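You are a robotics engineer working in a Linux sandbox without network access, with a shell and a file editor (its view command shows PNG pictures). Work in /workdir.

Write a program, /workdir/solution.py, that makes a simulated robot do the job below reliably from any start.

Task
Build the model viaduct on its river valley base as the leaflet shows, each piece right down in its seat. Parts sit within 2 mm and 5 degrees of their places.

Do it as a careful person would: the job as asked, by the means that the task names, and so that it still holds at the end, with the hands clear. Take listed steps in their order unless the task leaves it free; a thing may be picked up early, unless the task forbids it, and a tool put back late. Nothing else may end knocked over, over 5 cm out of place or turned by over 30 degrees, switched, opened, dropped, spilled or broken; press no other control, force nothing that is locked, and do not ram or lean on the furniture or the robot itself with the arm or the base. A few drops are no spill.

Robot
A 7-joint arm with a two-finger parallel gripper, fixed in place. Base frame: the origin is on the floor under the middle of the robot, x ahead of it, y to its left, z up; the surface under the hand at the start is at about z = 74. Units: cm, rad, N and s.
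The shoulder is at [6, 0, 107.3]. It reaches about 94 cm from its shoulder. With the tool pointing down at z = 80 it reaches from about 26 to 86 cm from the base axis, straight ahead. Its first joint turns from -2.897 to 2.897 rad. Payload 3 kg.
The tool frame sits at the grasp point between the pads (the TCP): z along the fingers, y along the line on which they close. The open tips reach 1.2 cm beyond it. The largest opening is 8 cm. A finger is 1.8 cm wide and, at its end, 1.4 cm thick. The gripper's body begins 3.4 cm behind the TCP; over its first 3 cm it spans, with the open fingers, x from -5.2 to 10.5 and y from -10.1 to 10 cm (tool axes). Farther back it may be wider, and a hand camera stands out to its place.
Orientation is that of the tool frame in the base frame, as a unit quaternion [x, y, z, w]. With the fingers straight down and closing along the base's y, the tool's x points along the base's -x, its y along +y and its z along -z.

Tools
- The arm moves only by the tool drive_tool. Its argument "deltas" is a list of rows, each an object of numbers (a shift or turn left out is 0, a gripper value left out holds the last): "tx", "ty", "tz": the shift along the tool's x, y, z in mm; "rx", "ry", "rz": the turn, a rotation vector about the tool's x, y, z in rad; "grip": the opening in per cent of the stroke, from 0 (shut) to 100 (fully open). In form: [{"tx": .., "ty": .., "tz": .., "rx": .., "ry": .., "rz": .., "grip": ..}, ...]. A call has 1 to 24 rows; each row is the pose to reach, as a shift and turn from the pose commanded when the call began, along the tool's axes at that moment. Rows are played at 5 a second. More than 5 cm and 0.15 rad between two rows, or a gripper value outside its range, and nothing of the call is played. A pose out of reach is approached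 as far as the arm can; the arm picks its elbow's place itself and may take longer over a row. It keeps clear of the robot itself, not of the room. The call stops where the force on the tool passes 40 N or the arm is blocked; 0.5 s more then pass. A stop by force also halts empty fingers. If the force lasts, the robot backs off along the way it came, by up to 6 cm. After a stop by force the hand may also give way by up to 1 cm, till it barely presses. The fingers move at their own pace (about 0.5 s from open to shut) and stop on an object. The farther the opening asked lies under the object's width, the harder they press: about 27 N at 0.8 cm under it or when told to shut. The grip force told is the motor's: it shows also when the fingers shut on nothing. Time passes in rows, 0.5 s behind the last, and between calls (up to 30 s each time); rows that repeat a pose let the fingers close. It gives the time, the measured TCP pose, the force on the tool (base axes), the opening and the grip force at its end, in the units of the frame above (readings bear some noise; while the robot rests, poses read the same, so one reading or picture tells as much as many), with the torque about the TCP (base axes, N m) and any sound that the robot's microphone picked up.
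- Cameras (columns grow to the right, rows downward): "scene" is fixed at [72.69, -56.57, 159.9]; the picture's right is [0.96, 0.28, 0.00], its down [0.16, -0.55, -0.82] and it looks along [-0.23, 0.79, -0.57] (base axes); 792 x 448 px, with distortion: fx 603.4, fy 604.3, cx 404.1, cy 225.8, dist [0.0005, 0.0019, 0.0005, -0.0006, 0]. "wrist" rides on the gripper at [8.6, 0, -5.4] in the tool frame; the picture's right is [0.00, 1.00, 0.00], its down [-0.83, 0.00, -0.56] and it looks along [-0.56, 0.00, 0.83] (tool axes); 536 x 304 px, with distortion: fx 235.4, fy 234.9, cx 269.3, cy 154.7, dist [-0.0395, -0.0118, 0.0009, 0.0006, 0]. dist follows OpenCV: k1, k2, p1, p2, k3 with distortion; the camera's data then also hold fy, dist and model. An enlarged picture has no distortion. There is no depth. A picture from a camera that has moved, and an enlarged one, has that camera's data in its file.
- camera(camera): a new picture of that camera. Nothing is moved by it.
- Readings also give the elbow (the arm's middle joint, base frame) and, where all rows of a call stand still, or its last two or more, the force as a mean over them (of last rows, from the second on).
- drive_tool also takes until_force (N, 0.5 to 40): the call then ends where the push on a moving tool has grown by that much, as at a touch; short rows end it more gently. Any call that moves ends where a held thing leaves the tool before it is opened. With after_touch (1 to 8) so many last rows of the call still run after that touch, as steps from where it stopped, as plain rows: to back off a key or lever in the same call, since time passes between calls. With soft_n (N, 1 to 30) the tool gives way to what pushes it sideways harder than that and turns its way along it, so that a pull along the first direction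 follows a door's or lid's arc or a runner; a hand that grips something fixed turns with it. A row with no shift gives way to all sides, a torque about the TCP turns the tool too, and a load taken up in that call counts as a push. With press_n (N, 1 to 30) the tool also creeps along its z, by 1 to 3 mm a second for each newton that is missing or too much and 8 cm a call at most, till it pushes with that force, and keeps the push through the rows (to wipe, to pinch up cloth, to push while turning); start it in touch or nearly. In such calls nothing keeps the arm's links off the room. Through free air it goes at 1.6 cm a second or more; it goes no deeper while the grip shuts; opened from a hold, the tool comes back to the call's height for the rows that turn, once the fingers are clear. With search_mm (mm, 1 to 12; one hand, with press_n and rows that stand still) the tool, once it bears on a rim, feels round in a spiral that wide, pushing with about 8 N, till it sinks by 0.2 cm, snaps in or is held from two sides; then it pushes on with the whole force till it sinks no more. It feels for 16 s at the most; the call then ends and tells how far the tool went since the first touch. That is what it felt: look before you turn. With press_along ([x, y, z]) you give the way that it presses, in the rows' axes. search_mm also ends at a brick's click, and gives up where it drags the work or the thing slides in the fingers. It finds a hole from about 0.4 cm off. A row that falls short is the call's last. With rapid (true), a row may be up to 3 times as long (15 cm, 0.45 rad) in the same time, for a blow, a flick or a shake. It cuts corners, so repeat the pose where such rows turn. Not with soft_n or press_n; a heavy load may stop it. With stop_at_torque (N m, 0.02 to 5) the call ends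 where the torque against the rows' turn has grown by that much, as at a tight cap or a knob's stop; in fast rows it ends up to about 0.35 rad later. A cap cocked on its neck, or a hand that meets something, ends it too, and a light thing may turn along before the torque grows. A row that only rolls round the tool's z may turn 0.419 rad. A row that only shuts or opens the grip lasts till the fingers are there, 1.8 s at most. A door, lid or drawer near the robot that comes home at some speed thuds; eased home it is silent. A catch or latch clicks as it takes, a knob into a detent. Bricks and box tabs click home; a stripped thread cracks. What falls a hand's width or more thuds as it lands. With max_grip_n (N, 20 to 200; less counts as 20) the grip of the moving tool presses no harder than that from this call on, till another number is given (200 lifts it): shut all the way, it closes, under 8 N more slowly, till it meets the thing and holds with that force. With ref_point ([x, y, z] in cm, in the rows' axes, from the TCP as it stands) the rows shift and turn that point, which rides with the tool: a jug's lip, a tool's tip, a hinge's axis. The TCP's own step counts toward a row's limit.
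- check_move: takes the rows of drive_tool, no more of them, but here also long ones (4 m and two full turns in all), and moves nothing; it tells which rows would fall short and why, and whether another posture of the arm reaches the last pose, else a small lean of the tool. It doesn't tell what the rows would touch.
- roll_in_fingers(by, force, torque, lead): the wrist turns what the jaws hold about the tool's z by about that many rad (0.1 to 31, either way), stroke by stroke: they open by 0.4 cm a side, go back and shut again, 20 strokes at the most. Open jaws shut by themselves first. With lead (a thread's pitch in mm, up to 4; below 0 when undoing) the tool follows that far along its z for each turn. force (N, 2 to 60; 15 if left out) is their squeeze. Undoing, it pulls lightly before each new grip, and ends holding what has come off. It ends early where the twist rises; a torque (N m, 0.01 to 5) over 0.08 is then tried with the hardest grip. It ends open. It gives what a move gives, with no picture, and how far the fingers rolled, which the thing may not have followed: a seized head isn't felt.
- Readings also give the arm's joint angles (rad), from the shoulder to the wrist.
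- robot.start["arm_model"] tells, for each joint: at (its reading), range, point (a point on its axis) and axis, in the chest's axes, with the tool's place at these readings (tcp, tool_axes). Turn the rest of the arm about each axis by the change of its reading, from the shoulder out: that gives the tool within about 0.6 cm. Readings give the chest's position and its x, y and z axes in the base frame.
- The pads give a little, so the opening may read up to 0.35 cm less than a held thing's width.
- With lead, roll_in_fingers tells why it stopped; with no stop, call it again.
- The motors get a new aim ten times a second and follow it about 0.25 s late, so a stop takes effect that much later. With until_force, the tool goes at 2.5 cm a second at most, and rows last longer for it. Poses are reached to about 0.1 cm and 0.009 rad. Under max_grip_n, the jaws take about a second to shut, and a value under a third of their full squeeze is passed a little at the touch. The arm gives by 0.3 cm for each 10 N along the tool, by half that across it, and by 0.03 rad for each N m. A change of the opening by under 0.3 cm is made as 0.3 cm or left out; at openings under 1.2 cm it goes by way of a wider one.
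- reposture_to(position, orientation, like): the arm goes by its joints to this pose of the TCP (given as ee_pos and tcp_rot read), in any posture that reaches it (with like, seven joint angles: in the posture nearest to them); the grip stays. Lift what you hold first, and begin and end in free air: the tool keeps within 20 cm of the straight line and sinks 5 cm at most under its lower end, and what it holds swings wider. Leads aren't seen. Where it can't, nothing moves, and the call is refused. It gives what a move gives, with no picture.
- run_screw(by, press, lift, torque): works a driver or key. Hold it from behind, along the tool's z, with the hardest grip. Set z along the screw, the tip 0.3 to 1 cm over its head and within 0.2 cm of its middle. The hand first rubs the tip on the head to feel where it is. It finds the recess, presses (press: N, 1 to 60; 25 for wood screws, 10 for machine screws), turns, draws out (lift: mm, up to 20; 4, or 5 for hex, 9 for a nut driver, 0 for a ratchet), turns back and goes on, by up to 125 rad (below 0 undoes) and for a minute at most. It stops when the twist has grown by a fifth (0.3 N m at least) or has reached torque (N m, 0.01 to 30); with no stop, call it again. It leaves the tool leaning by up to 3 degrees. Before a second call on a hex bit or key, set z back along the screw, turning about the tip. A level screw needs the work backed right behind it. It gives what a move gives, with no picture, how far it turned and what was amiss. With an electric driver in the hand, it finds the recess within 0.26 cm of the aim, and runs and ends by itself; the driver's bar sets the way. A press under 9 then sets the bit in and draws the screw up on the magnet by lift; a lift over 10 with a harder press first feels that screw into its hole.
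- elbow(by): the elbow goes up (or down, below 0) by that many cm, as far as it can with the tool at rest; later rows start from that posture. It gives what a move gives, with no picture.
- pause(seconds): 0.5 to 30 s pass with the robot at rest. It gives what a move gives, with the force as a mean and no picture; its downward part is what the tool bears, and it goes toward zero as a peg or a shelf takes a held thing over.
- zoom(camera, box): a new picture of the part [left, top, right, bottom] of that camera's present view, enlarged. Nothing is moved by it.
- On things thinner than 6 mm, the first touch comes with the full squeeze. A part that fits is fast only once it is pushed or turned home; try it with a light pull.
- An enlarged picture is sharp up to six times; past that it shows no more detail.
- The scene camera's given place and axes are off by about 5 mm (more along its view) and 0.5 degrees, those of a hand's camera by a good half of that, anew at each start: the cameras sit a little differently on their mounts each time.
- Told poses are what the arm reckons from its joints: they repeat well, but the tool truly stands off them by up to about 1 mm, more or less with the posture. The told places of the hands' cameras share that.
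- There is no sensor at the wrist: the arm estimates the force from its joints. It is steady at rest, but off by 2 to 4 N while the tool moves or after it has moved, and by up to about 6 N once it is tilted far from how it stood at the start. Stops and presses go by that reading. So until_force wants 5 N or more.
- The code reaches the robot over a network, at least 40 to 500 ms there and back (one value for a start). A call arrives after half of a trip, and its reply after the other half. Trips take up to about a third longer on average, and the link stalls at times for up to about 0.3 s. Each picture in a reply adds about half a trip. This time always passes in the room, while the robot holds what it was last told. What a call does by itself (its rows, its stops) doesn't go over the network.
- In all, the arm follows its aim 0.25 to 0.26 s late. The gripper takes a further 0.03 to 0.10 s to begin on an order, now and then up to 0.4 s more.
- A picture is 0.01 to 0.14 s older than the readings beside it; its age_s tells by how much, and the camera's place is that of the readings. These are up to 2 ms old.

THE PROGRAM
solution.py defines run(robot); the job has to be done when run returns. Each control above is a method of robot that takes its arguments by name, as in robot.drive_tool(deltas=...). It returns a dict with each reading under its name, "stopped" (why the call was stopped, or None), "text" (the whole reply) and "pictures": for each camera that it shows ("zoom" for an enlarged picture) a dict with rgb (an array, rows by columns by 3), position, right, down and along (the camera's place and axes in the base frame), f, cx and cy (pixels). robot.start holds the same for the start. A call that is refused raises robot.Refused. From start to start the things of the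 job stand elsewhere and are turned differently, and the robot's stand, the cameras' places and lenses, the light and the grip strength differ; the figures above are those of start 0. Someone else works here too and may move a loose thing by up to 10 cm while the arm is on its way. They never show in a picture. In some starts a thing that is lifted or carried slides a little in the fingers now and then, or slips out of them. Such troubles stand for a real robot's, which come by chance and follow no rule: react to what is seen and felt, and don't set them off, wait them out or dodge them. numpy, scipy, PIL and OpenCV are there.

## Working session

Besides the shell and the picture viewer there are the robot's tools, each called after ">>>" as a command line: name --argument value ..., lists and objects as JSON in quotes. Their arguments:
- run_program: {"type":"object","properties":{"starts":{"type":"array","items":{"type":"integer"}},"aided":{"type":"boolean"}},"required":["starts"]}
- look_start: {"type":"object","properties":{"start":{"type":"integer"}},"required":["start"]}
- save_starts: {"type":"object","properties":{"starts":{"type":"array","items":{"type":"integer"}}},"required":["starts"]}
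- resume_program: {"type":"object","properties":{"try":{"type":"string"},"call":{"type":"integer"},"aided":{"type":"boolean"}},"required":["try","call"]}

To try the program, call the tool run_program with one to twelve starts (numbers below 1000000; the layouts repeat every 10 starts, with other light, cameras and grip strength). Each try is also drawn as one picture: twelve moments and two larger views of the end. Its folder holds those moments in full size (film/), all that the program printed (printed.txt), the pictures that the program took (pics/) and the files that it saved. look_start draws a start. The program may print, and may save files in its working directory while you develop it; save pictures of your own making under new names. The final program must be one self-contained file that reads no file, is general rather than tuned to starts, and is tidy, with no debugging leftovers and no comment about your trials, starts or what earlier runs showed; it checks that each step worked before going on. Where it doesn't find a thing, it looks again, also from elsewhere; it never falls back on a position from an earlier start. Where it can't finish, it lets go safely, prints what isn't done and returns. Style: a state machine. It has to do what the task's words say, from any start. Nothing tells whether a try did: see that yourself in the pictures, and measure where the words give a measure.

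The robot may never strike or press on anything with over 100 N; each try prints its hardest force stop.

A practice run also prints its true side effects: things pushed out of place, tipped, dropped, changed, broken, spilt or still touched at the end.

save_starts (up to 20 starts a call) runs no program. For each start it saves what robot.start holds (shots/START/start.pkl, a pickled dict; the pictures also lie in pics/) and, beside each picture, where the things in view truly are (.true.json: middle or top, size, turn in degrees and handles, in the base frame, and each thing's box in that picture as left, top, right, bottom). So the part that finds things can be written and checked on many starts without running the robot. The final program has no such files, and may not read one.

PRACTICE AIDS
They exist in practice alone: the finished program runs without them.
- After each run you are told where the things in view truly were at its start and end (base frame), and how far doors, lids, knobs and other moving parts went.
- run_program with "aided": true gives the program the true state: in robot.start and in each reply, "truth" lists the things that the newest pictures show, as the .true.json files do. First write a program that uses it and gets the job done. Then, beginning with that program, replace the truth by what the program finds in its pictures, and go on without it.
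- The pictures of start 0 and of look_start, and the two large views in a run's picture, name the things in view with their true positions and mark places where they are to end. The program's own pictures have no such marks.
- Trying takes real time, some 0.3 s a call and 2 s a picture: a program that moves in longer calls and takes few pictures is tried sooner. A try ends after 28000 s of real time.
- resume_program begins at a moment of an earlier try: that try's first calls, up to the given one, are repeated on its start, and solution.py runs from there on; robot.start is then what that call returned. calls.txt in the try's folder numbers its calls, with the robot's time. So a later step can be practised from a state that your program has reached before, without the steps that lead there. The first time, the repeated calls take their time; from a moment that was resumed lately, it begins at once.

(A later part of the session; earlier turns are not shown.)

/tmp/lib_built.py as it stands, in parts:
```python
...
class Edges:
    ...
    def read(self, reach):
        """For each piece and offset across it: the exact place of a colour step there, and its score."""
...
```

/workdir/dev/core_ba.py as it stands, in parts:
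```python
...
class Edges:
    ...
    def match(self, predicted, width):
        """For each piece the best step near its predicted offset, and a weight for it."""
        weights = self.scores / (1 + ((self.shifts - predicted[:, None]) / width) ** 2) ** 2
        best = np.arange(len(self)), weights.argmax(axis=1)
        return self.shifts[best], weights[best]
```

>>> run_program --starts '[100,101,102,103,104,105,106,107,108,109,110,111]'

```text
start 100: the program ran to its end; ended at 1233 s after 513 calls; force stops 3, the hardest at 54 N; side effects: none; picture: runs/052_start100/film.png
truly, at the start (base frame, cm): river valley base middle [45.3, 58.7, 76.2], turned -52.0 degrees; pier footing middle [53.0, 22.7, 76.1], turned -39.0 degrees; viaduct pier middle [61.0, 29.5, 77.6], turned -39.0 degrees; viaduct abutment middle [66.6, 37.8, 81.9], turned -39.0 degrees; pier footing middle [57.8, 18.8, 76.1], turned -39.0 degrees; viaduct pier middle [67.2, 24.5, 77.6], turned -39.0 degrees; viaduct abutment middle [73.8, 32.0, 81.9], turned -39.0 degrees; viaduct arch middle [4.5, 73.5, 77.9], turned -59.0 degrees; viaduct arch middle [13.5, 78.8, 77.9], turned -59.0 degrees; viaduct arch middle [22.4, 84.1, 77.9], turned -59.0 degrees; ballasted track middle [29.0, 43.1, 75.2], turned -45.0 degrees; brick parapet middle [22.8, 56.7, 76.0], turned -45.0 degrees; brick parapet middle [32.7, 46.8, 76.0], turned -45.0 degrees; brick parapet middle [42.6, 36.9, 76.0], turned -45.0 degrees; brick parapet middle [25.3, 59.3, 76.0], turned -45.0 degrees; brick parapet middle [35.2, 49.4, 76.0], turned -45.0 degrees
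truly, at the end (base frame, cm): river valley base middle [45.3, 58.7, 76.2], turned -52.0 degrees; pier footing middle [43.5, 64.1, 76.9], turned -52.0 degrees; viaduct pier middle [43.5, 64.1, 80.6], turned -51.0 degrees; viaduct abutment middle [36.1, 73.5, 84.9], turned 128.0 degrees; pier footing middle [50.2, 55.7, 76.9], turned -52.0 degrees; viaduct pier middle [50.2, 55.7, 80.6], turned -52.0 degrees; viaduct abutment middle [57.6, 46.3, 84.9], turned -52.0 degrees; viaduct arch middle [40.2, 68.4, 86.4], turned -52.0 degrees; viaduct arch middle [53.6, 51.4, 86.4], turned -52.0 degrees; viaduct arch middle [46.9, 59.9, 86.4], turned -51.0 degrees; ballasted track middle [46.9, 59.9, 90.3], turned -52.0 degrees; brick parapet middle [42.0, 69.8, 90.5], turned -52.0 degrees; brick parapet middle [48.7, 61.3, 90.5], turned -51.0 degrees; brick parapet middle [51.8, 50.0, 90.5], turned -52.0 degrees; brick parapet middle [55.4, 52.8, 90.5], turned -51.0 degrees; brick parapet middle [38.4, 66.9, 90.5], turned -52.0 degrees
The viaduct is built.
built 17 calls 513 clock 1233 real 4402 (drop 14/19 z85); 2:the pier slipped out; 2:the part keeps moving; (drop 12/18 z100); 4:the abutment slipped out; 4:the way is blocked; 4:the way is blocked; 4:the way is blocked

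start 101: the program ran to its end; ended at 963 s after 419 calls; force stops 0; side effects: none; picture: runs/052_start101/film.png
truly, at the start (base frame, cm): river valley base middle [44.2, 58.6, 76.2], turned -50.0 degrees; pier footing middle [51.0, 24.0, 76.1], turned -44.0 degrees; viaduct pier middle [59.6, 30.0, 77.6], turned -44.0 degrees; viaduct abutment middle [66.0, 37.8, 81.9], turned -44.0 degrees; pier footing middle [55.5, 19.7, 76.1], turned -44.0 degrees; viaduct pier middle [65.4, 24.5, 77.6], turned -44.0 degrees; viaduct abutment middle [72.6, 31.4, 81.9], turned -44.0 degrees; viaduct arch middle [5.2, 72.2, 77.9], turned -54.0 degrees; viaduct arch middle [13.6, 78.4, 77.9], turned -54.0 degrees; viaduct arch middle [22.0, 84.6, 77.9], turned -54.0 degrees; ballasted track middle [29.5, 41.9, 75.2], turned -45.0 degrees; brick parapet middle [23.2, 55.5, 76.0], turned -45.0 degrees; brick parapet middle [33.1, 45.6, 76.0], turned -45.0 degrees; brick parapet middle [43.0, 35.7, 76.0], turned -45.0 degrees; brick parapet middle [25.8, 58.0, 76.0], turned -45.0 degrees; brick parapet middle [35.7, 48.1, 76.0], turned -45.0 degrees
truly, at the end (base frame, cm): river valley base middle [44.2, 58.6, 76.2], turned -50.0 degrees; pier footing middle [42.2, 64.0, 76.9], turned -50.0 degrees; viaduct pier middle [42.2, 64.0, 80.6], turned -50.0 degrees; viaduct abutment middle [34.6, 73.2, 84.9], turned 130.0 degrees; pier footing middle [49.2, 55.7, 76.9], turned -50.0 degrees; viaduct pier middle [49.2, 55.7, 80.6], turned -50.0 degrees; viaduct abutment middle [56.8, 46.6, 84.9], turned -50.0 degrees; viaduct arch middle [38.7, 68.2, 86.4], turned -50.0 degrees; viaduct arch middle [52.6, 51.5, 86.4], turned -50.0 degrees; viaduct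 arch middle [45.7, 59.8, 86.4], turned -50.0 degrees; ballasted track middle [45.7, 59.9, 90.3], turned -50.0 degrees; brick parapet middle [40.5, 69.6, 90.5], turned -50.0 degrees; brick parapet middle [41.9, 54.9, 75.7], turned -50.0 degrees; brick parapet middle [37.0, 66.7, 90.5], turned 130.0 degrees; brick parapet middle [54.4, 53.0, 90.5], turned -50.0 degrees; brick parapet middle [47.5, 61.3, 90.5], turned -50.0 degrees
Not done: 1 x parapet, 1 x hut
built 15 calls 419 clock 963 real 3224 (drop 7/16 z101); 8:the arch slipped out; (drop 8/12 z98); 12:the parapet slipped out; 15:no parapet can be taken; 15:no parapet can be taken; 15:no parapet can be taken

start 102: the program ran to its end; ended at 919 s after 268 calls; force stops 0; side effects: none; picture: runs/052_start102/film.png
truly, at the start (base frame, cm): river valley base middle [44.6, 60.1, 76.2], turned -41.0 degrees; pier footing middle [50.1, 22.7, 76.1], turned -42.0 degrees; viaduct pier middle [58.5, 28.9, 77.6], turned -42.0 degrees; viaduct abutment middle [64.6, 36.9, 81.9], turned -42.0 degrees; pier footing middle [54.7, 18.5, 76.1], turned -42.0 degrees; viaduct pier middle [64.4, 23.5, 77.6], turned -42.0 degrees; viaduct abutment middle [71.4, 30.7, 81.9], turned -42.0 degrees; viaduct arch middle [6.4, 68.5, 77.9], turned -40.0 degrees; viaduct arch middle [13.1, 76.4, 77.9], turned -40.0 degrees; viaduct arch middle [19.9, 84.4, 77.9], turned -40.0 degrees; ballasted track middle [29.4, 42.0, 75.2], turned -39.0 degrees; brick parapet middle [21.7, 54.9, 76.0], turned -39.0 degrees; brick parapet middle [32.6, 46.1, 76.0], turned -39.0 degrees; brick parapet middle [43.5, 37.3, 76.0], turned -39.0 degrees; brick parapet middle [24.0, 57.7, 76.0], turned -39.0 degrees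; brick parapet middle [34.9, 48.9, 76.0], turned -39.0 degrees
truly, at the end (base frame, cm): river valley base middle [44.6, 60.1, 76.2], turned -41.0 degrees; pier footing middle [41.8, 65.1, 76.9], turned -42.0 degrees; viaduct pier middle [41.8, 65.1, 80.6], turned -42.0 degrees; viaduct abutment middle [42.0, 55.8, 78.0], turned -131.0 degrees; pier footing middle [50.0, 58.0, 76.9], turned -42.0 degrees; viaduct pier middle [47.6, 63.3, 76.7], turned -68.0 degrees; viaduct abutment middle [58.9, 50.2, 84.9], turned -42.0 degrees; viaduct arch middle [6.4, 68.5, 77.9], turned -40.0 degrees; viaduct arch middle [13.1, 76.4, 77.9], turned -40.0 degrees; viaduct arch middle [55.7, 25.3, 77.9], turned 137.0 degrees; ballasted track middle [29.4, 42.0, 75.2], turned -39.0 degrees; brick parapet middle [21.7, 54.9, 76.0], turned -39.0 degrees; brick parapet middle [32.6, 46.1, 76.0], turned -39.0 degrees; brick parapet middle [43.5, 37.3, 76.0], turned -39.0 degrees; brick parapet middle [24.0, 57.7, 76.0], turned -39.0 degrees; brick parapet middle [34.9, 48.9, 76.0], turned -39.0 degrees
Not done: 1 x abutment, 3 x arch, 1 x track, 6 x parapet, 1 x hut
built 5 calls 268 clock 919 real 4488 (drop 15/36 z107); 5:the abutment slipped out; 5:no abutment can be taken; 5:no abutment can be taken; 5:no abutment can be taken

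start 103: the program ran to its end; ended at 1394 s after 431 calls; force stops 0; side effects: none; picture: runs/052_start103/film.png
truly, at the start (base frame, cm): river valley base middle [44.4, 58.6, 76.2], turned -47.0 degrees; pier footing middle [52.0, 26.1, 76.1], turned -48.0 degrees; viaduct pier middle [61.0, 31.5, 77.6], turned -48.0 degrees; viaduct abutment middle [67.9, 38.7, 81.9], turned -48.0 degrees; pier footing middle [56.1, 21.5, 76.1], turned -48.0 degrees; viaduct pier middle [66.3, 25.5, 77.6], turned -48.0 degrees; viaduct abutment middle [74.1, 31.9, 81.9], turned -48.0 degrees; viaduct arch middle [4.7, 70.9, 77.9], turned -48.0 degrees; viaduct arch middle [12.4, 77.9, 77.9], turned -48.0 degrees; viaduct arch middle [20.1, 84.9, 77.9], turned -48.0 degrees; ballasted track middle [29.3, 43.7, 75.2], turned -46.0 degrees; brick parapet middle [23.4, 57.5, 76.0], turned -46.0 degrees; brick parapet middle [33.1, 47.3, 76.0], turned -46.0 degrees; brick parapet middle [42.8, 37.2, 76.0], turned -46.0 degrees; brick parapet middle [26.1, 59.9, 76.0], turned -46.0 degrees; brick parapet middle [35.7, 49.8, 76.0], turned -46.0 degrees
truly, at the end (base frame, cm): river valley base middle [44.4, 58.6, 76.2], turned -47.0 degrees; pier footing middle [42.2, 63.9, 76.9], turned -47.0 degrees; viaduct pier middle [42.2, 63.9, 80.6], turned -47.0 degrees; viaduct abutment middle [34.2, 72.7, 84.9], turned 133.0 degrees; pier footing middle [49.6, 56.0, 76.9], turned -47.0 degrees; viaduct pier middle [49.5, 56.0, 80.6], turned -47.0 degrees; viaduct abutment middle [57.6, 47.3, 84.9], turned -47.0 degrees; viaduct arch middle [38.6, 67.9, 86.4], turned -47.0 degrees; viaduct arch middle [57.8, 18.4, 79.1], turned 136.0 degrees; viaduct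 arch middle [53.2, 52.1, 86.4], turned -47.0 degrees; ballasted track middle [29.3, 43.7, 75.2], turned -46.0 degrees; brick parapet middle [23.4, 57.5, 76.0], turned -46.0 degrees; brick parapet middle [32.7, 47.1, 76.1], turned -46.0 degrees; brick parapet middle [42.7, 37.2, 76.0], turned -46.0 degrees; brick parapet middle [26.1, 59.9, 76.0], turned -46.0 degrees; brick parapet middle [33.7, 49.2, 75.5], turned -46.0 degrees
Not done: 1 x arch, 1 x track, 6 x parapet, 1 x hut
built 8 calls 431 clock 1393 real 6065 (drop 13/17 z101); 7:the arch slipped out; 7:the arch could not be gripped; 7:the arch slipped out; 7:the arch does not go down into its seat; 8:no arch can be taken; 8:no arch can be taken; 8:no arch can be taken

start 104: the program ran to its end; ended at 932 s after 248 calls; force stops 0; side effects: none; picture: runs/052_start104/film.png
truly, at the start (base frame, cm): river valley base middle [45.0, 59.3, 76.2], turned -50.0 degrees; pier footing middle [52.2, 21.7, 76.1], turned -36.0 degrees; viaduct pier middle [59.9, 28.9, 77.6], turned -36.0 degrees; viaduct abutment middle [65.2, 37.4, 81.9], turned -36.0 degrees; pier footing middle [57.3, 18.1, 76.1], turned -36.0 degrees; viaduct pier middle [66.4, 24.2, 77.6], turned -36.0 degrees; viaduct abutment middle [72.6, 32.0, 81.9], turned -36.0 degrees; viaduct arch middle [0.8, 75.9, 77.9], turned -63.0 degrees; viaduct arch middle [10.1, 80.6, 77.9], turned -63.0 degrees; viaduct arch middle [19.3, 85.4, 77.9], turned -63.0 degrees; ballasted track middle [28.1, 43.9, 75.2], turned -49.0 degrees; brick parapet middle [22.8, 57.8, 76.0], turned -49.0 degrees; brick parapet middle [32.0, 47.3, 76.0], turned -49.0 degrees; brick parapet middle [41.2, 36.7, 76.0], turned -49.0 degrees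; brick parapet middle [25.5, 60.2, 76.0], turned -49.0 degrees; brick parapet middle [34.7, 49.6, 76.0], turned -49.0 degrees
truly, at the end (base frame, cm): river valley base middle [45.0, 59.3, 76.2], turned -50.0 degrees; pier footing middle [43.1, 64.8, 76.9], turned -50.0 degrees; viaduct pier middle [43.1, 64.8, 80.6], turned -50.0 degrees; viaduct abutment middle [57.7, 47.4, 84.9], turned -50.0 degrees; pier footing middle [48.3, 58.6, 77.2], turned -50.0 degrees; viaduct pier middle [45.9, 61.4, 78.0], turned -50.0 degrees; viaduct abutment middle [48.3, 57.5, 79.8], turned -50.0 degrees; viaduct arch middle [0.8, 75.9, 77.9], turned -63.0 degrees; viaduct arch middle [10.1, 80.6, 77.9], turned -63.0 degrees; viaduct arch middle [19.3, 85.4, 77.9], turned -63.0 degrees; ballasted track middle [28.1, 43.9, 75.2], turned -49.0 degrees; brick parapet middle [22.8, 57.8, 76.0], turned -49.0 degrees; brick parapet middle [32.0, 47.3, 76.0], turned -49.0 degrees; brick parapet middle [41.2, 36.7, 76.0], turned -49.0 degrees; brick parapet middle [25.5, 60.2, 76.0], turned -49.0 degrees; brick parapet middle [34.7, 49.6, 76.0], turned -49.0 degrees
Not done: 1 x abutment, 3 x arch, 1 x track, 6 x parapet, 1 x hut
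built 5 calls 248 clock 932 real 4058 (drop 14/18 z96); 4:the abutment slipped out; 5:no abutment can be taken; 5:no abutment can be taken; 5:no abutment can be taken

start 105: the program ran to its end; ended at 845 s after 425 calls; force stops 0; side effects: none; picture: runs/052_start105/film.png
truly, at the start (base frame, cm): river valley base middle [45.1, 57.9, 76.2], turned -40.0 degrees; pier footing middle [51.9, 25.2, 76.1], turned -46.0 degrees; viaduct pier middle [60.7, 31.0, 77.6], turned -46.0 degrees; viaduct abutment middle [67.3, 38.5, 81.9], turned -46.0 degrees; pier footing middle [56.2, 20.8, 76.1], turned -46.0 degrees; viaduct pier middle [66.2, 25.3, 77.6], turned -46.0 degrees; viaduct abutment middle [73.7, 32.0, 81.9], turned -46.0 degrees; viaduct arch middle [7.0, 73.6, 77.9], turned -54.0 degrees; viaduct arch middle [15.3, 79.7, 77.9], turned -54.0 degrees; viaduct arch middle [23.7, 85.9, 77.9], turned -54.0 degrees; ballasted track middle [28.0, 43.3, 75.2], turned -46.0 degrees; brick parapet middle [21.9, 57.0, 76.0], turned -46.0 degrees; brick parapet middle [31.7, 47.0, 76.0], turned -46.0 degrees; brick parapet middle [41.5, 37.0, 76.0], turned -46.0 degrees; brick parapet middle [24.5, 59.5, 76.0], turned -46.0 degrees; brick parapet middle [34.3, 49.5, 76.0], turned -46.0 degrees
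truly, at the end (base frame, cm): river valley base middle [45.1, 57.9, 76.2], turned -40.0 degrees; pier footing middle [42.2, 62.9, 76.9], turned -40.0 degrees; viaduct pier middle [42.2, 62.9, 80.6], turned -40.0 degrees; viaduct abutment middle [33.0, 70.5, 84.9], turned 140.0 degrees; pier footing middle [50.5, 56.0, 76.9], turned -40.0 degrees; viaduct pier middle [50.5, 56.0, 80.6], turned -40.0 degrees; viaduct abutment middle [59.7, 48.4, 84.9], turned -40.0 degrees; viaduct arch middle [38.1, 66.3, 86.4], turned -40.0 degrees; viaduct arch middle [46.4, 59.5, 86.4], turned -40.0 degrees; viaduct arch middle [54.7, 52.6, 86.4], turned 140.0 degrees; ballasted track middle [46.3, 59.5, 90.3], turned -40.0 degrees; brick parapet middle [39.5, 68.1, 90.5], turned -40.0 degrees; brick parapet middle [47.9, 61.2, 90.5], turned -40.0 degrees; brick parapet middle [53.3, 50.8, 90.5], turned 140.0 degrees; brick parapet middle [56.2, 54.3, 90.5], turned 140.0 degrees; brick parapet middle [36.6, 64.6, 90.5], turned -40.0 degrees
The viaduct is built.
built 17 calls 425 clock 845 real 2671 (drop 1/12 z84); 9:the track slipped out; 16:the hut is not where it was; (drop 2/19 z82); 16:the hut slipped out

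start 106: the program ran to its end; ended at 1196 s after 518 calls; force stops 0; side effects: none; picture: runs/052_start106/film.png
truly, at the start (base frame, cm): river valley base middle [44.6, 59.4, 76.2], turned -41.0 degrees; pier footing middle [49.9, 24.9, 76.1], turned -47.0 degrees; viaduct pier middle [58.8, 30.4, 77.6], turned -47.0 degrees; viaduct abutment middle [65.6, 37.8, 81.9], turned -47.0 degrees; pier footing middle [54.1, 20.3, 76.1], turned -47.0 degrees; viaduct pier middle [64.3, 24.5, 77.6], turned -47.0 degrees; viaduct abutment middle [71.9, 31.1, 81.9], turned -47.0 degrees; viaduct arch middle [6.7, 72.3, 77.9], turned -50.0 degrees; viaduct arch middle [14.6, 79.0, 77.9], turned -50.0 degrees; viaduct arch middle [22.6, 85.8, 77.9], turned -50.0 degrees; ballasted track middle [29.0, 43.1, 75.2], turned -45.0 degrees; brick parapet middle [22.8, 56.7, 76.0], turned -45.0 degrees; brick parapet middle [32.7, 46.8, 76.0], turned -45.0 degrees; brick parapet middle [42.6, 36.9, 76.0], turned -45.0 degrees; brick parapet middle [25.3, 59.3, 76.0], turned -45.0 degrees; brick parapet middle [35.2, 49.4, 76.0], turned -45.0 degrees
truly, at the end (base frame, cm): river valley base middle [44.6, 59.5, 76.2], turned -41.0 degrees; pier footing middle [50.0, 57.4, 76.9], turned -41.0 degrees; viaduct pier middle [41.9, 64.5, 80.6], turned -41.0 degrees; viaduct abutment middle [32.9, 72.4, 84.9], turned 139.0 degrees; pier footing middle [41.9, 64.5, 76.9], turned -41.0 degrees; viaduct pier middle [50.0, 57.4, 80.6], turned -41.0 degrees; viaduct abutment middle [58.9, 49.5, 84.9], turned -41.0 degrees; viaduct arch middle [37.9, 68.1, 86.4], turned -41.0 degrees; viaduct arch middle [46.0, 61.0, 86.4], turned -42.0 degrees; viaduct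 arch middle [54.1, 53.8, 86.4], turned 139.0 degrees; ballasted track middle [46.0, 60.9, 90.3], turned -41.0 degrees; brick parapet middle [39.4, 69.8, 90.5], turned -41.0 degrees; brick parapet middle [47.5, 62.7, 90.5], turned -41.0 degrees; brick parapet middle [52.6, 52.0, 90.5], turned 139.0 degrees; brick parapet middle [55.6, 55.5, 90.5], turned 139.0 degrees; brick parapet middle [36.4, 66.4, 90.5], turned -41.0 degrees
built 16 calls 518 clock 1196 real 3750 (drop 4/15 z82); 0:the pier footing slipped out; 1:the pier footing is not where it was; 1:the part keeps moving; (drop 11/20 z86); 16:the hut slipped out; 16:the hut slipped out; 16:the hut is not where it was; 16:the hut is not where it was; 16:the hut is not where it was; 16:the hut is not where it was; 16:the hut is not where it was; 16:the hut is not where it was; 16:the hut is not where it was; 16:the hut is not where it was

start 107: the program ran to its end; ended at 753 s after 292 calls; force stops 0; side effects: none; picture: runs/052_start107/film.png
truly, at the start (base frame, cm): river valley base middle [45.9, 58.3, 76.2], turned -40.0 degrees; pier footing middle [52.1, 25.2, 76.1], turned -45.0 degrees; viaduct pier middle [60.8, 31.1, 77.6], turned -45.0 degrees; viaduct abutment middle [67.3, 38.7, 81.9], turned -45.0 degrees; pier footing middle [56.5, 20.9, 76.1], turned -45.0 degrees; viaduct pier middle [66.5, 25.5, 77.6], turned -45.0 degrees; viaduct abutment middle [73.8, 32.2, 81.9], turned -45.0 degrees; viaduct arch middle [7.5, 69.0, 77.9], turned -47.0 degrees; viaduct arch middle [15.1, 76.1, 77.9], turned -47.0 degrees; viaduct arch middle [22.7, 83.2, 77.9], turned -47.0 degrees; ballasted track middle [29.9, 41.8, 75.2], turned -44.0 degrees; brick parapet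 middle [23.4, 55.2, 76.0], turned -44.0 degrees; brick parapet middle [33.5, 45.5, 76.0], turned -44.0 degrees; brick parapet middle [43.6, 35.8, 76.0], turned -44.0 degrees; brick parapet middle [25.9, 57.8, 76.0], turned -44.0 degrees; brick parapet middle [36.0, 48.1, 76.0], turned -44.0 degrees
truly, at the end (base frame, cm): river valley base middle [45.9, 58.3, 76.2], turned -40.0 degrees; pier footing middle [43.0, 63.3, 76.9], turned -40.0 degrees; viaduct pier middle [43.0, 63.3, 80.6], turned -40.0 degrees; viaduct abutment middle [67.3, 38.8, 81.9], turned -45.0 degrees; pier footing middle [51.3, 56.4, 76.9], turned -40.0 degrees; viaduct pier middle [51.3, 56.4, 80.6], turned -41.0 degrees; viaduct abutment middle [65.2, 28.0, 76.7], turned -45.0 degrees; viaduct arch middle [7.5, 69.0, 77.9], turned -47.0 degrees; viaduct arch middle [15.1, 76.1, 77.9], turned -47.0 degrees; viaduct arch middle [22.7, 83.2, 77.9], turned -47.0 degrees; ballasted track middle [29.9, 41.8, 75.2], turned -44.0 degrees; brick parapet middle [23.4, 55.2, 76.0], turned -44.0 degrees; brick parapet middle [33.5, 45.5, 76.0], turned -44.0 degrees; brick parapet middle [43.6, 35.8, 76.0], turned -44.0 degrees; brick parapet middle [25.9, 57.8, 76.0], turned -44.0 degrees; brick parapet middle [36.0, 48.1, 76.0], turned -44.0 degrees
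built 4 calls 292 clock 753 real 2107 (drop 10/18 z103); 4:the abutment slipped out; 4:the abutment is not where it was; 4:the abutment is not where it was; 4:the abutment is not where it was; 4:the abutment is not where it was; 4:the abutment is not where it was; 4:the abutment is not where it was; 4:the abutment is not where it was; 4:the abutment is not where it was; 4:the abutment is not where it was; 4:the abutment is not where it was; 4:the abutment is not where it was; 4:the abutment is not where it was; 4:the abutment is not where it was

start 108: the program ran to its end; ended at 1012 s after 335 calls; force stops 0; side effects: via arch2 on the floor; picture: runs/052_start108/film.png
truly, at the start (base frame, cm): river valley base middle [44.8, 58.1, 76.2], turned -43.0 degrees; pier footing middle [51.8, 24.3, 76.1], turned -44.0 degrees; viaduct pier middle [60.3, 30.4, 77.6], turned -44.0 degrees; viaduct abutment middle [66.7, 38.1, 81.9], turned -44.0 degrees; pier footing middle [56.3, 20.0, 76.1], turned -44.0 degrees; viaduct pier middle [66.1, 24.8, 77.6], turned -44.0 degrees; viaduct abutment middle [73.3, 31.8, 81.9], turned -44.0 degrees; viaduct arch middle [4.8, 70.7, 77.9], turned -50.0 degrees; viaduct arch middle [12.8, 77.4, 77.9], turned -50.0 degrees; viaduct arch middle [20.8, 84.1, 77.9], turned -50.0 degrees; ballasted track middle [28.9, 44.8, 75.2], turned -45.0 degrees; brick parapet middle [22.6, 58.3, 76.0], turned -45.0 degrees; brick parapet middle [32.6, 48.5, 76.0], turned -45.0 degrees; brick parapet middle [42.6, 38.6, 76.0], turned -45.0 degrees; brick parapet middle [25.1, 60.8, 76.0], turned -45.0 degrees; brick parapet middle [35.1, 51.0, 76.0], turned -45.0 degrees
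truly, at the end (base frame, cm): river valley base middle [44.8, 58.1, 76.2], turned -43.0 degrees; pier footing middle [42.2, 63.2, 76.9], turned -43.0 degrees; viaduct pier middle [42.2, 63.2, 80.6], turned -43.0 degrees; viaduct abutment middle [33.5, 71.3, 84.9], turned 137.0 degrees; pier footing middle [50.1, 55.9, 76.9], turned -43.0 degrees; viaduct pier middle [50.2, 55.9, 80.6], turned -43.0 degrees; viaduct abutment middle [58.9, 47.8, 84.9], turned -43.0 degrees; viaduct arch middle [38.3, 66.9, 86.4], turned -43.0 degrees; viaduct arch middle [54.2, 52.3, 86.4], turned -43.0 degrees; viaduct arch middle [1.6, 63.7, 2.7], turned -166.0 degrees; ballasted track middle [28.9, 44.7, 75.2], turned -45.0 degrees; brick parapet middle [22.6, 58.3, 76.0], turned -45.0 degrees; brick parapet middle [32.3, 48.1, 76.1], turned -45.0 degrees; brick parapet middle [42.6, 38.6, 76.0], turned -45.0 degrees; brick parapet middle [25.1, 60.8, 76.0], turned -45.0 degrees; brick parapet middle [35.1, 51.0, 76.0], turned -45.0 degrees
Not done: 1 x arch, 1 x track, 6 x parapet, 1 x hut
built 8 calls 335 clock 1012 real 4838 (drop 12/18 z85); (drop 14/22 z101); 8:the arch slipped out; 8:no arch can be taken; 8:no arch can be taken; 8:no arch can be taken

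start 109: the program ran to its end; ended at 591 s after 206 calls; force stops 0; side effects: none; picture: runs/052_start109/film.png
truly, at the start (base frame, cm): river valley base middle [42.9, 57.8, 76.2], turned -44.0 degrees; pier footing middle [52.4, 25.2, 76.1], turned -43.0 degrees; viaduct pier middle [60.8, 31.4, 77.6], turned -43.0 degrees; viaduct abutment middle [67.0, 39.3, 81.9], turned -43.0 degrees; pier footing middle [56.9, 21.0, 76.1], turned -43.0 degrees; viaduct pier middle [66.7, 26.0, 77.6], turned -43.0 degrees; viaduct abutment middle [73.8, 33.1, 81.9], turned -43.0 degrees; viaduct arch middle [6.6, 71.8, 77.9], turned -53.0 degrees; viaduct arch middle [14.9, 78.1, 77.9], turned -53.0 degrees; viaduct arch middle [23.1, 84.4, 77.9], turned -53.0 degrees; ballasted track middle [29.0, 43.1, 75.2], turned -45.0 degrees; brick parapet middle [22.8, 56.7, 76.0], turned -45.0 degrees; brick parapet middle [32.7, 46.8, 76.0], turned -45.0 degrees; brick parapet middle [42.6, 36.9, 76.0], turned -45.0 degrees; brick parapet middle [25.3, 59.3, 76.0], turned -45.0 degrees; brick parapet middle [35.2, 49.4, 76.0], turned -45.0 degrees
truly, at the end (base frame, cm): river valley base middle [42.9, 57.8, 76.2], turned -44.0 degrees; pier footing middle [40.4, 63.1, 76.9], turned -44.0 degrees; viaduct pier middle [40.4, 63.1, 80.6], turned -44.0 degrees; viaduct abutment middle [72.0, 36.4, 76.9], turned -36.0 degrees; pier footing middle [48.1, 55.6, 76.9], turned -44.0 degrees; viaduct pier middle [48.1, 55.6, 80.6], turned -44.0 degrees; viaduct abutment middle [56.7, 47.3, 84.9], turned -44.0 degrees; viaduct arch middle [6.6, 71.8, 77.9], turned -53.0 degrees; viaduct arch middle [14.9, 78.1, 77.9], turned -53.0 degrees; viaduct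 arch middle [67.2, 26.8, 77.9], turned -103.0 degrees; ballasted track middle [29.0, 43.1, 75.2], turned -45.0 degrees; brick parapet middle [22.8, 56.7, 76.0], turned -45.0 degrees; brick parapet middle [32.7, 46.8, 76.0], turned -45.0 degrees; brick parapet middle [42.6, 36.9, 76.0], turned -45.0 degrees; brick parapet middle [25.3, 59.3, 76.0], turned -45.0 degrees; brick parapet middle [35.2, 49.4, 76.0], turned -45.0 degrees
Not done: 1 x abutment, 3 x arch, 1 x track, 6 x parapet, 1 x hut
built 5 calls 206 clock 591 real 2353 (drop 9/36 z107); 5:the abutment slipped out; 5:no abutment can be taken; 5:no abutment can be taken; 5:no abutment can be taken

start 110: the program ran to its end; ended at 608 s after 399 calls; force stops 0; side effects: none; picture: runs/052_start110/film.png
truly, at the start (base frame, cm): river valley base middle [45.3, 58.7, 76.2], turned -52.0 degrees; pier footing middle [53.0, 22.7, 76.1], turned -39.0 degrees; viaduct pier middle [61.0, 29.5, 77.6], turned -39.0 degrees; viaduct abutment middle [66.6, 37.8, 81.9], turned -39.0 degrees; pier footing middle [57.8, 18.8, 76.1], turned -39.0 degrees; viaduct pier middle [67.2, 24.5, 77.6], turned -39.0 degrees; viaduct abutment middle [73.8, 32.0, 81.9], turned -39.0 degrees; viaduct arch middle [4.5, 73.5, 77.9], turned -59.0 degrees; viaduct arch middle [13.5, 78.8, 77.9], turned -59.0 degrees; viaduct arch middle [22.4, 84.1, 77.9], turned -59.0 degrees; ballasted track middle [29.0, 43.1, 75.2], turned -45.0 degrees; brick parapet middle [22.8, 56.7, 76.0], turned -45.0 degrees; brick parapet middle [32.7, 46.8, 76.0], turned -45.0 degrees; brick parapet middle [42.6, 36.9, 76.0], turned -45.0 degrees; brick parapet middle [25.3, 59.3, 76.0], turned -45.0 degrees; brick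 parapet middle [35.2, 49.4, 76.0], turned -45.0 degrees
truly, at the end (base frame, cm): river valley base middle [45.3, 58.7, 76.2], turned -52.0 degrees; pier footing middle [43.5, 64.1, 76.9], turned -52.0 degrees; viaduct pier middle [43.5, 64.2, 80.6], turned -52.0 degrees; viaduct abutment middle [36.1, 73.5, 84.9], turned 128.0 degrees; pier footing middle [50.2, 55.7, 76.9], turned -51.0 degrees; viaduct pier middle [50.2, 55.7, 80.6], turned -51.0 degrees; viaduct abutment middle [57.6, 46.4, 84.9], turned -52.0 degrees; viaduct arch middle [40.2, 68.4, 86.4], turned -52.0 degrees; viaduct arch middle [53.6, 51.4, 86.4], turned -51.0 degrees; viaduct arch middle [46.9, 60.0, 86.4], turned -52.0 degrees; ballasted track middle [46.9, 59.9, 90.3], turned -52.0 degrees; brick parapet middle [42.0, 69.8, 90.5], turned -52.0 degrees; brick parapet middle [48.7, 61.4, 90.5], turned -52.0 degrees; brick parapet middle [51.8, 50.0, 90.5], turned -52.0 degrees; brick parapet middle [55.4, 52.9, 90.5], turned -51.0 degrees; brick parapet middle [38.4, 66.9, 90.5], turned -52.0 degrees
The viaduct is built.
built 17 calls 399 clock 608 real 2069 (drop 7/18 z104); 4:the abutment slipped out; (drop 9/12 z98); 12:the parapet slipped out; 15:the parapet is not to be seen over its seat; 15:the parapet is not to be seen over its seat

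start 111: the program ran to its end; ended at 1280 s after 431 calls; force stops 0; side effects: none; picture: runs/052_start111/film.png
truly, at the start (base frame, cm): river valley base middle [44.2, 58.6, 76.2], turned -50.0 degrees; pier footing middle [51.0, 24.0, 76.1], turned -44.0 degrees; viaduct pier middle [59.6, 30.0, 77.6], turned -44.0 degrees; viaduct abutment middle [66.0, 37.8, 81.9], turned -44.0 degrees; pier footing middle [55.5, 19.7, 76.1], turned -44.0 degrees; viaduct pier middle [65.4, 24.5, 77.6], turned -44.0 degrees; viaduct abutment middle [72.6, 31.4, 81.9], turned -44.0 degrees; viaduct arch middle [5.2, 72.2, 77.9], turned -54.0 degrees; viaduct arch middle [13.6, 78.4, 77.9], turned -54.0 degrees; viaduct arch middle [22.0, 84.6, 77.9], turned -54.0 degrees; ballasted track middle [29.5, 41.9, 75.2], turned -45.0 degrees; brick parapet middle [23.2, 55.5, 76.0], turned -45.0 degrees; brick parapet middle [33.1, 45.6, 76.0], turned -45.0 degrees; brick parapet middle [43.0, 35.7, 76.0], turned -45.0 degrees; brick parapet middle [25.8, 58.0, 76.0], turned -45.0 degrees; brick parapet middle [35.7, 48.1, 76.0], turned -45.0 degrees
truly, at the end (base frame, cm): river valley base middle [44.2, 58.6, 76.2], turned -50.0 degrees; pier footing middle [49.2, 55.7, 76.9], turned -50.0 degrees; viaduct pier middle [42.2, 64.0, 80.6], turned -50.0 degrees; viaduct abutment middle [34.6, 73.2, 84.9], turned 130.0 degrees; pier footing middle [42.2, 64.0, 76.9], turned -50.0 degrees; viaduct pier middle [49.2, 55.7, 80.6], turned -50.0 degrees; viaduct abutment middle [56.8, 46.6, 84.9], turned -50.0 degrees; viaduct arch middle [38.8, 68.2, 86.4], turned -50.0 degrees; viaduct arch middle [52.6, 51.6, 86.4], turned -50.0 degrees; viaduct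 arch middle [20.4, 94.0, 77.1], turned 92.0 degrees; ballasted track middle [29.5, 41.9, 75.2], turned -45.0 degrees; brick parapet middle [23.2, 55.5, 76.0], turned -45.0 degrees; brick parapet middle [33.1, 45.6, 76.0], turned -45.0 degrees; brick parapet middle [43.0, 35.7, 76.0], turned -45.0 degrees; brick parapet middle [25.8, 58.0, 76.0], turned -45.0 degrees; brick parapet middle [35.7, 48.1, 76.0], turned -45.0 degrees
Not done: 1 x arch, 1 x track, 6 x parapet, 1 x hut
built 8 calls 431 clock 1280 real 3910 (drop 5/15 z83); 0:the pier footing slipped out; 1:the pier footing had to be pushed free; 1:the pier footing slipped out; (drop 6/16 z101); 8:the arch slipped out; 8:the arch is not where it was; 8:the arch is not where it was; 8:the arch is not where it was; 8:no arch can be taken; 8:the arch is not where it was; 8:no arch can be taken; 8:no arch can be taken
```

```bash
cd /workdir; python3 - <<'E'
import re,glob
for f in sorted(glob.glob('runs/*/log.txt')):
    t=open(f).read().split('\n')
    for i,l in enumerate(t):
        if 'SETBACK' in l and 'slipped out' in l and not any('DROP' in x for x in t[max(0,i-6):i]):
            k=max([j for j in range(i) if re.match(r'[A-Z_]+  \[',t[j])] or [0])
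            ap=[x for x in t[:i] if x.startswith('APPROACH')]
            mv=[re.sub(r'.*n=(\d+).*?-> \[(\S+)\.\d+ (\S+)\.\d+ (\S+)\.\d+\].*?(STOP.*row (\d+).*)?$',r'n\1(\2 \3 \4)r\6',x) for x in t[k:i] if re.match(r'   #\d+ drive',x)]
            print(f[5:-8].replace('start',''),t[k].split()[0][:5],re.sub(r'.*\] (.*) at \[(\S+)\.\d+ (\S+)\.\d+ .*',r'\1 (\2 \3)',ap[-1]) if ap else '',' '.join(mv)[:110])
E
```

```text
012_2 CARRY track step 9 (29 42) n3(29 42 77)r n18(29 42 87)r5
019_31 CARRY hut step 16 (60 15) n3(60 15 78)r n24(58 18 89)r7
019_36 CARRY arch step 7 (60 30) n3(60 30 82)r n24(60 30 85)r2
021_44 CARRY abutment step 5 (68 29) n3(68 29 87)r n24(68 29 94)r4
025_40 CARRY arch step 8 (22 84) n3(24 80 82)r n21(24 80 91)r5
030_51 CARRY pier footing step 1 (55 19) n3(55 19 77)r n17(52 35 84)r10
030_56 CARRY pier footing step 0 (49 24) n3(49 24 77)r n16(42 59 82)r13
030_56 CARRY arch step 7 (60 30) n3(60 30 82)r n24(60 30 89)r4
038_67 CARRY abutment step 4 (74 31) n3(74 31 88)r n20(74 31 94)r4
038_69 CARRY abutment step 5 (67 38) n3(67 38 88)r n24(67 38 96)r5
039_70 CARRY arch step 7 (13 78) n3(13 78 82)r n24(13 78 90)r5
039_70 CARRY arch step 8 (22 84) n3(24 80 82)r n21(24 80 89)r4
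039_70 CARRY hut step 16 (62 14) n3(62 14 78)r n24(60 18 89)r7
039_89 CARRY pier footing step 1 (56 20) n3(56 20 77)r n17(56 21 84)r5
039_89 CARRY pier footing step 1 (56 21) n3(56 20 77)r n17(56 21 84)r5
040_104 CARRY pier footing step 0 (52 21) n3(52 21 77)r n16(51 26 81)r4
040_104 CARRY pier footing step 0 (52 21) n3(52 21 77)r n16(51 26 81)r4
040_106 CARRY arch step 7 (60 30) n3(60 30 82)r3
040_111 CARRY pier footing step 0 (50 24) n3(50 23 77)r n15(46 45 82)r9
043_113 CARRY pier footing step 1 (56 21) n3(56 21 77)r n16(56 21 84)r5
048_103 CARRY pier footing step 1 (56 21) n3(56 21 77)r n16(55 24 84)r6
048_103 CARRY arch step 8 (11 77) n3(11 77 82)r n18(20 72 97)r6
048_103 CARRY arch step 8 (56 25) n3(56 25 82)r n15(51 42 101)r8
048_108 CARRY pier step None (50 25) n3(51 23 78)r n24(50 23 82)r21
048_109 CARRY pier footing step 1 (56 21) n3(56 21 77)r n16(55 27 84)r7
052_103 CARRY arch step 7 (62 22) n3(62 22 83)r3
052_106 CARRY hut step None (32 39) n3(34 37 78)r n24(38 36 80)r11
052_111 CARRY pier footing step None (54 26) n3(51 27 78)r n24(51 24 82)r n22(51 22 81)r11
```

```bash
cd /workdir; python3 dev/q.py 052_start107 "abutment slipped" 200 | grep -v "^   #" | head -34
```

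```text
!! SETBACK the abutment slipped out
SEEK b4 
   L053 abutment q=0.68 d=[0.01 0.01 -0] r=[0.0 -0.0 0.2] (+5, best 0.70)
   S059
   search abutment spots=0 views=3: [58.21 41.12 81.82]110.0TILT104
SELECT b4 
   LOOSE abutmen[56.0 47.7 79.4] lie1 up6
APPROACH b4 abutment step None at [58.21 41.12 81.82] lean 90 open [6.8 6.8]
   L060 abutment q=0.87 d=[0.02 -0.01 -0.04] r=[0.2 -0.1 0.1] (+4, best 0.87)
GRASP b4 
   L065 abutment q=0.88 d=[0.02 0.01 0.01] r=[0.0 -0.1 -0.0]
CARRY b4 
SET_DOWN b4 
   L066 abutment q=0.75 d=[0 0 -0.01] r=[-0.0 -0.1 -0.0]
RELEASE b4 
VERIFY b4 
   L067 abutment q=0.85 d=[-0.08 0.02 -0.01] r=[0.0 0.0 -0.2]
SELECT b4 
   LOOSE abutmen[65.3 28.0 76.7] lie1 up0
APPROACH b4 abutment step None at [60.23 33.09 78.29] lean 55 open [6.8 6.8]
   L068 abutment q=0 d=[0 0 -0] r=[0.0 0.0 0.0] (+2, best 0.00)
!! SETBACK the abutment is not where it was
SEEK b4 
   L071 abutment q=0.83 d=[-0.03 0.04 -0.01] r=[-0.0 0.0 -0.0]
   L072 hut q=0.69 d=[-0.01 -0.01 -0.01] r=[0.0 -0.0 0.1] (+1, best 0.71)
   L074 abutment q=0.03 d=[-0.01 0.01 0.03] r=[-0.2 -0.1 0.0] (+2, best 0.75 after d=[0 0.01 -0.03] r=[-0.1 0.1 0.0])
SELECT b4 
   LOOSE abutmen[65.2 28.0 76.7] lie1 up0
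APPROACH b4 abutment step None at [60.21 33.11 78.29] lean 55 open [6.8 6.8]
   L077 abutment q=0 d=[0 0 0] r=[0.0 -0.0 -0.0] (+2, best 0.00)
!! SETBACK the abutment is not where it was
SEEK b4 
   L080 abutment q=0.83 d=[0 -0.02 -0] r=[-0.0 -0.0 -0.2]
   L081 hut q=0.73 d=[0 0.01 -0.01] r=[0.0 -0.0 0.1]
```

```bash
cd /workdir; ls; wc -l dev/*.py; cat dev/cfg.json; cat dev/build.sh; cat dev/cfg.sh
```

```text
__pycache__
dev
dev_bak_030
dev_bak_039
dev_bak_047
dev_bak_048
mont.py
old
pics
runs
shots
solution.py
start0
   285 dev/arm.py
    57 dev/ba.py
   279 dev/bench.py
   647 dev/builder.py
   290 dev/core.py
   317 dev/core_ba.py
   112 dev/devhook.py
     7 dev/hk_cling.py
    12 dev/hk_dip.py
    19 dev/hk_drop.py
    13 dev/hk_free.py
     4 dev/hk_home.py
    27 dev/hk_rub.py
    27 dev/hk_scatter.py
    23 dev/hk_stress.py
    19 dev/hk_touch.py
    22 dev/hk_tray.py
   216 dev/kit.py
    10 dev/lasts.py
     7 dev/layouts.py
    12 dev/lg.py
    28 dev/mv.py
    13 dev/ortho.py
    12 dev/ov.py
    74 dev/pmodel.py
    19 dev/q.py
    16 dev/rs.py
     9 dev/rv.py
   394 dev/sight.py
    14 dev/slides.py
    21 dev/snap.py
     5 dev/sub.py
    22 dev/sv.py
    15 dev/sv2.py
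    41 dev/tools.py
     7 dev/trailer.py
    13 dev/wire.py
  3108 total
{"hook":"hk_stress","count":2,"seed":7,"steps":[0,1,2,4,5,6,7,8,9,12,16],"upto":0.85,"overlay":0,"record":1,"joints":1,"max_setbacks":14}
#!/bin/sh
# build.sh dev|final
cd /workdir/dev
cat core.py sight.py kit.py arm.py bench.py builder.py > ../solution.py
[ "$1" = final ] || cat trailer.py >> ../solution.py
python3 -m py_compile ../solution.py && wc -l ../solution.py
#!/bin/sh
# cfg.sh [RUN SNAP] [extra json]
if [ $# -ge 2 ]; then R="\"resume\":\"$(ls /workdir/runs/$1/snap/$(printf %04d $2)_*.pkl | head -1)\","; X=$3; else R=""; X=$1; fi
echo "{${R}${X:+$X,}\"overlay\":0,\"record\":1,\"joints\":1,\"max_setbacks\":14}" > /workdir/dev/cfg.json; cat /workdir/dev/cfg.json; sh /workdir/dev/build.sh dev
```

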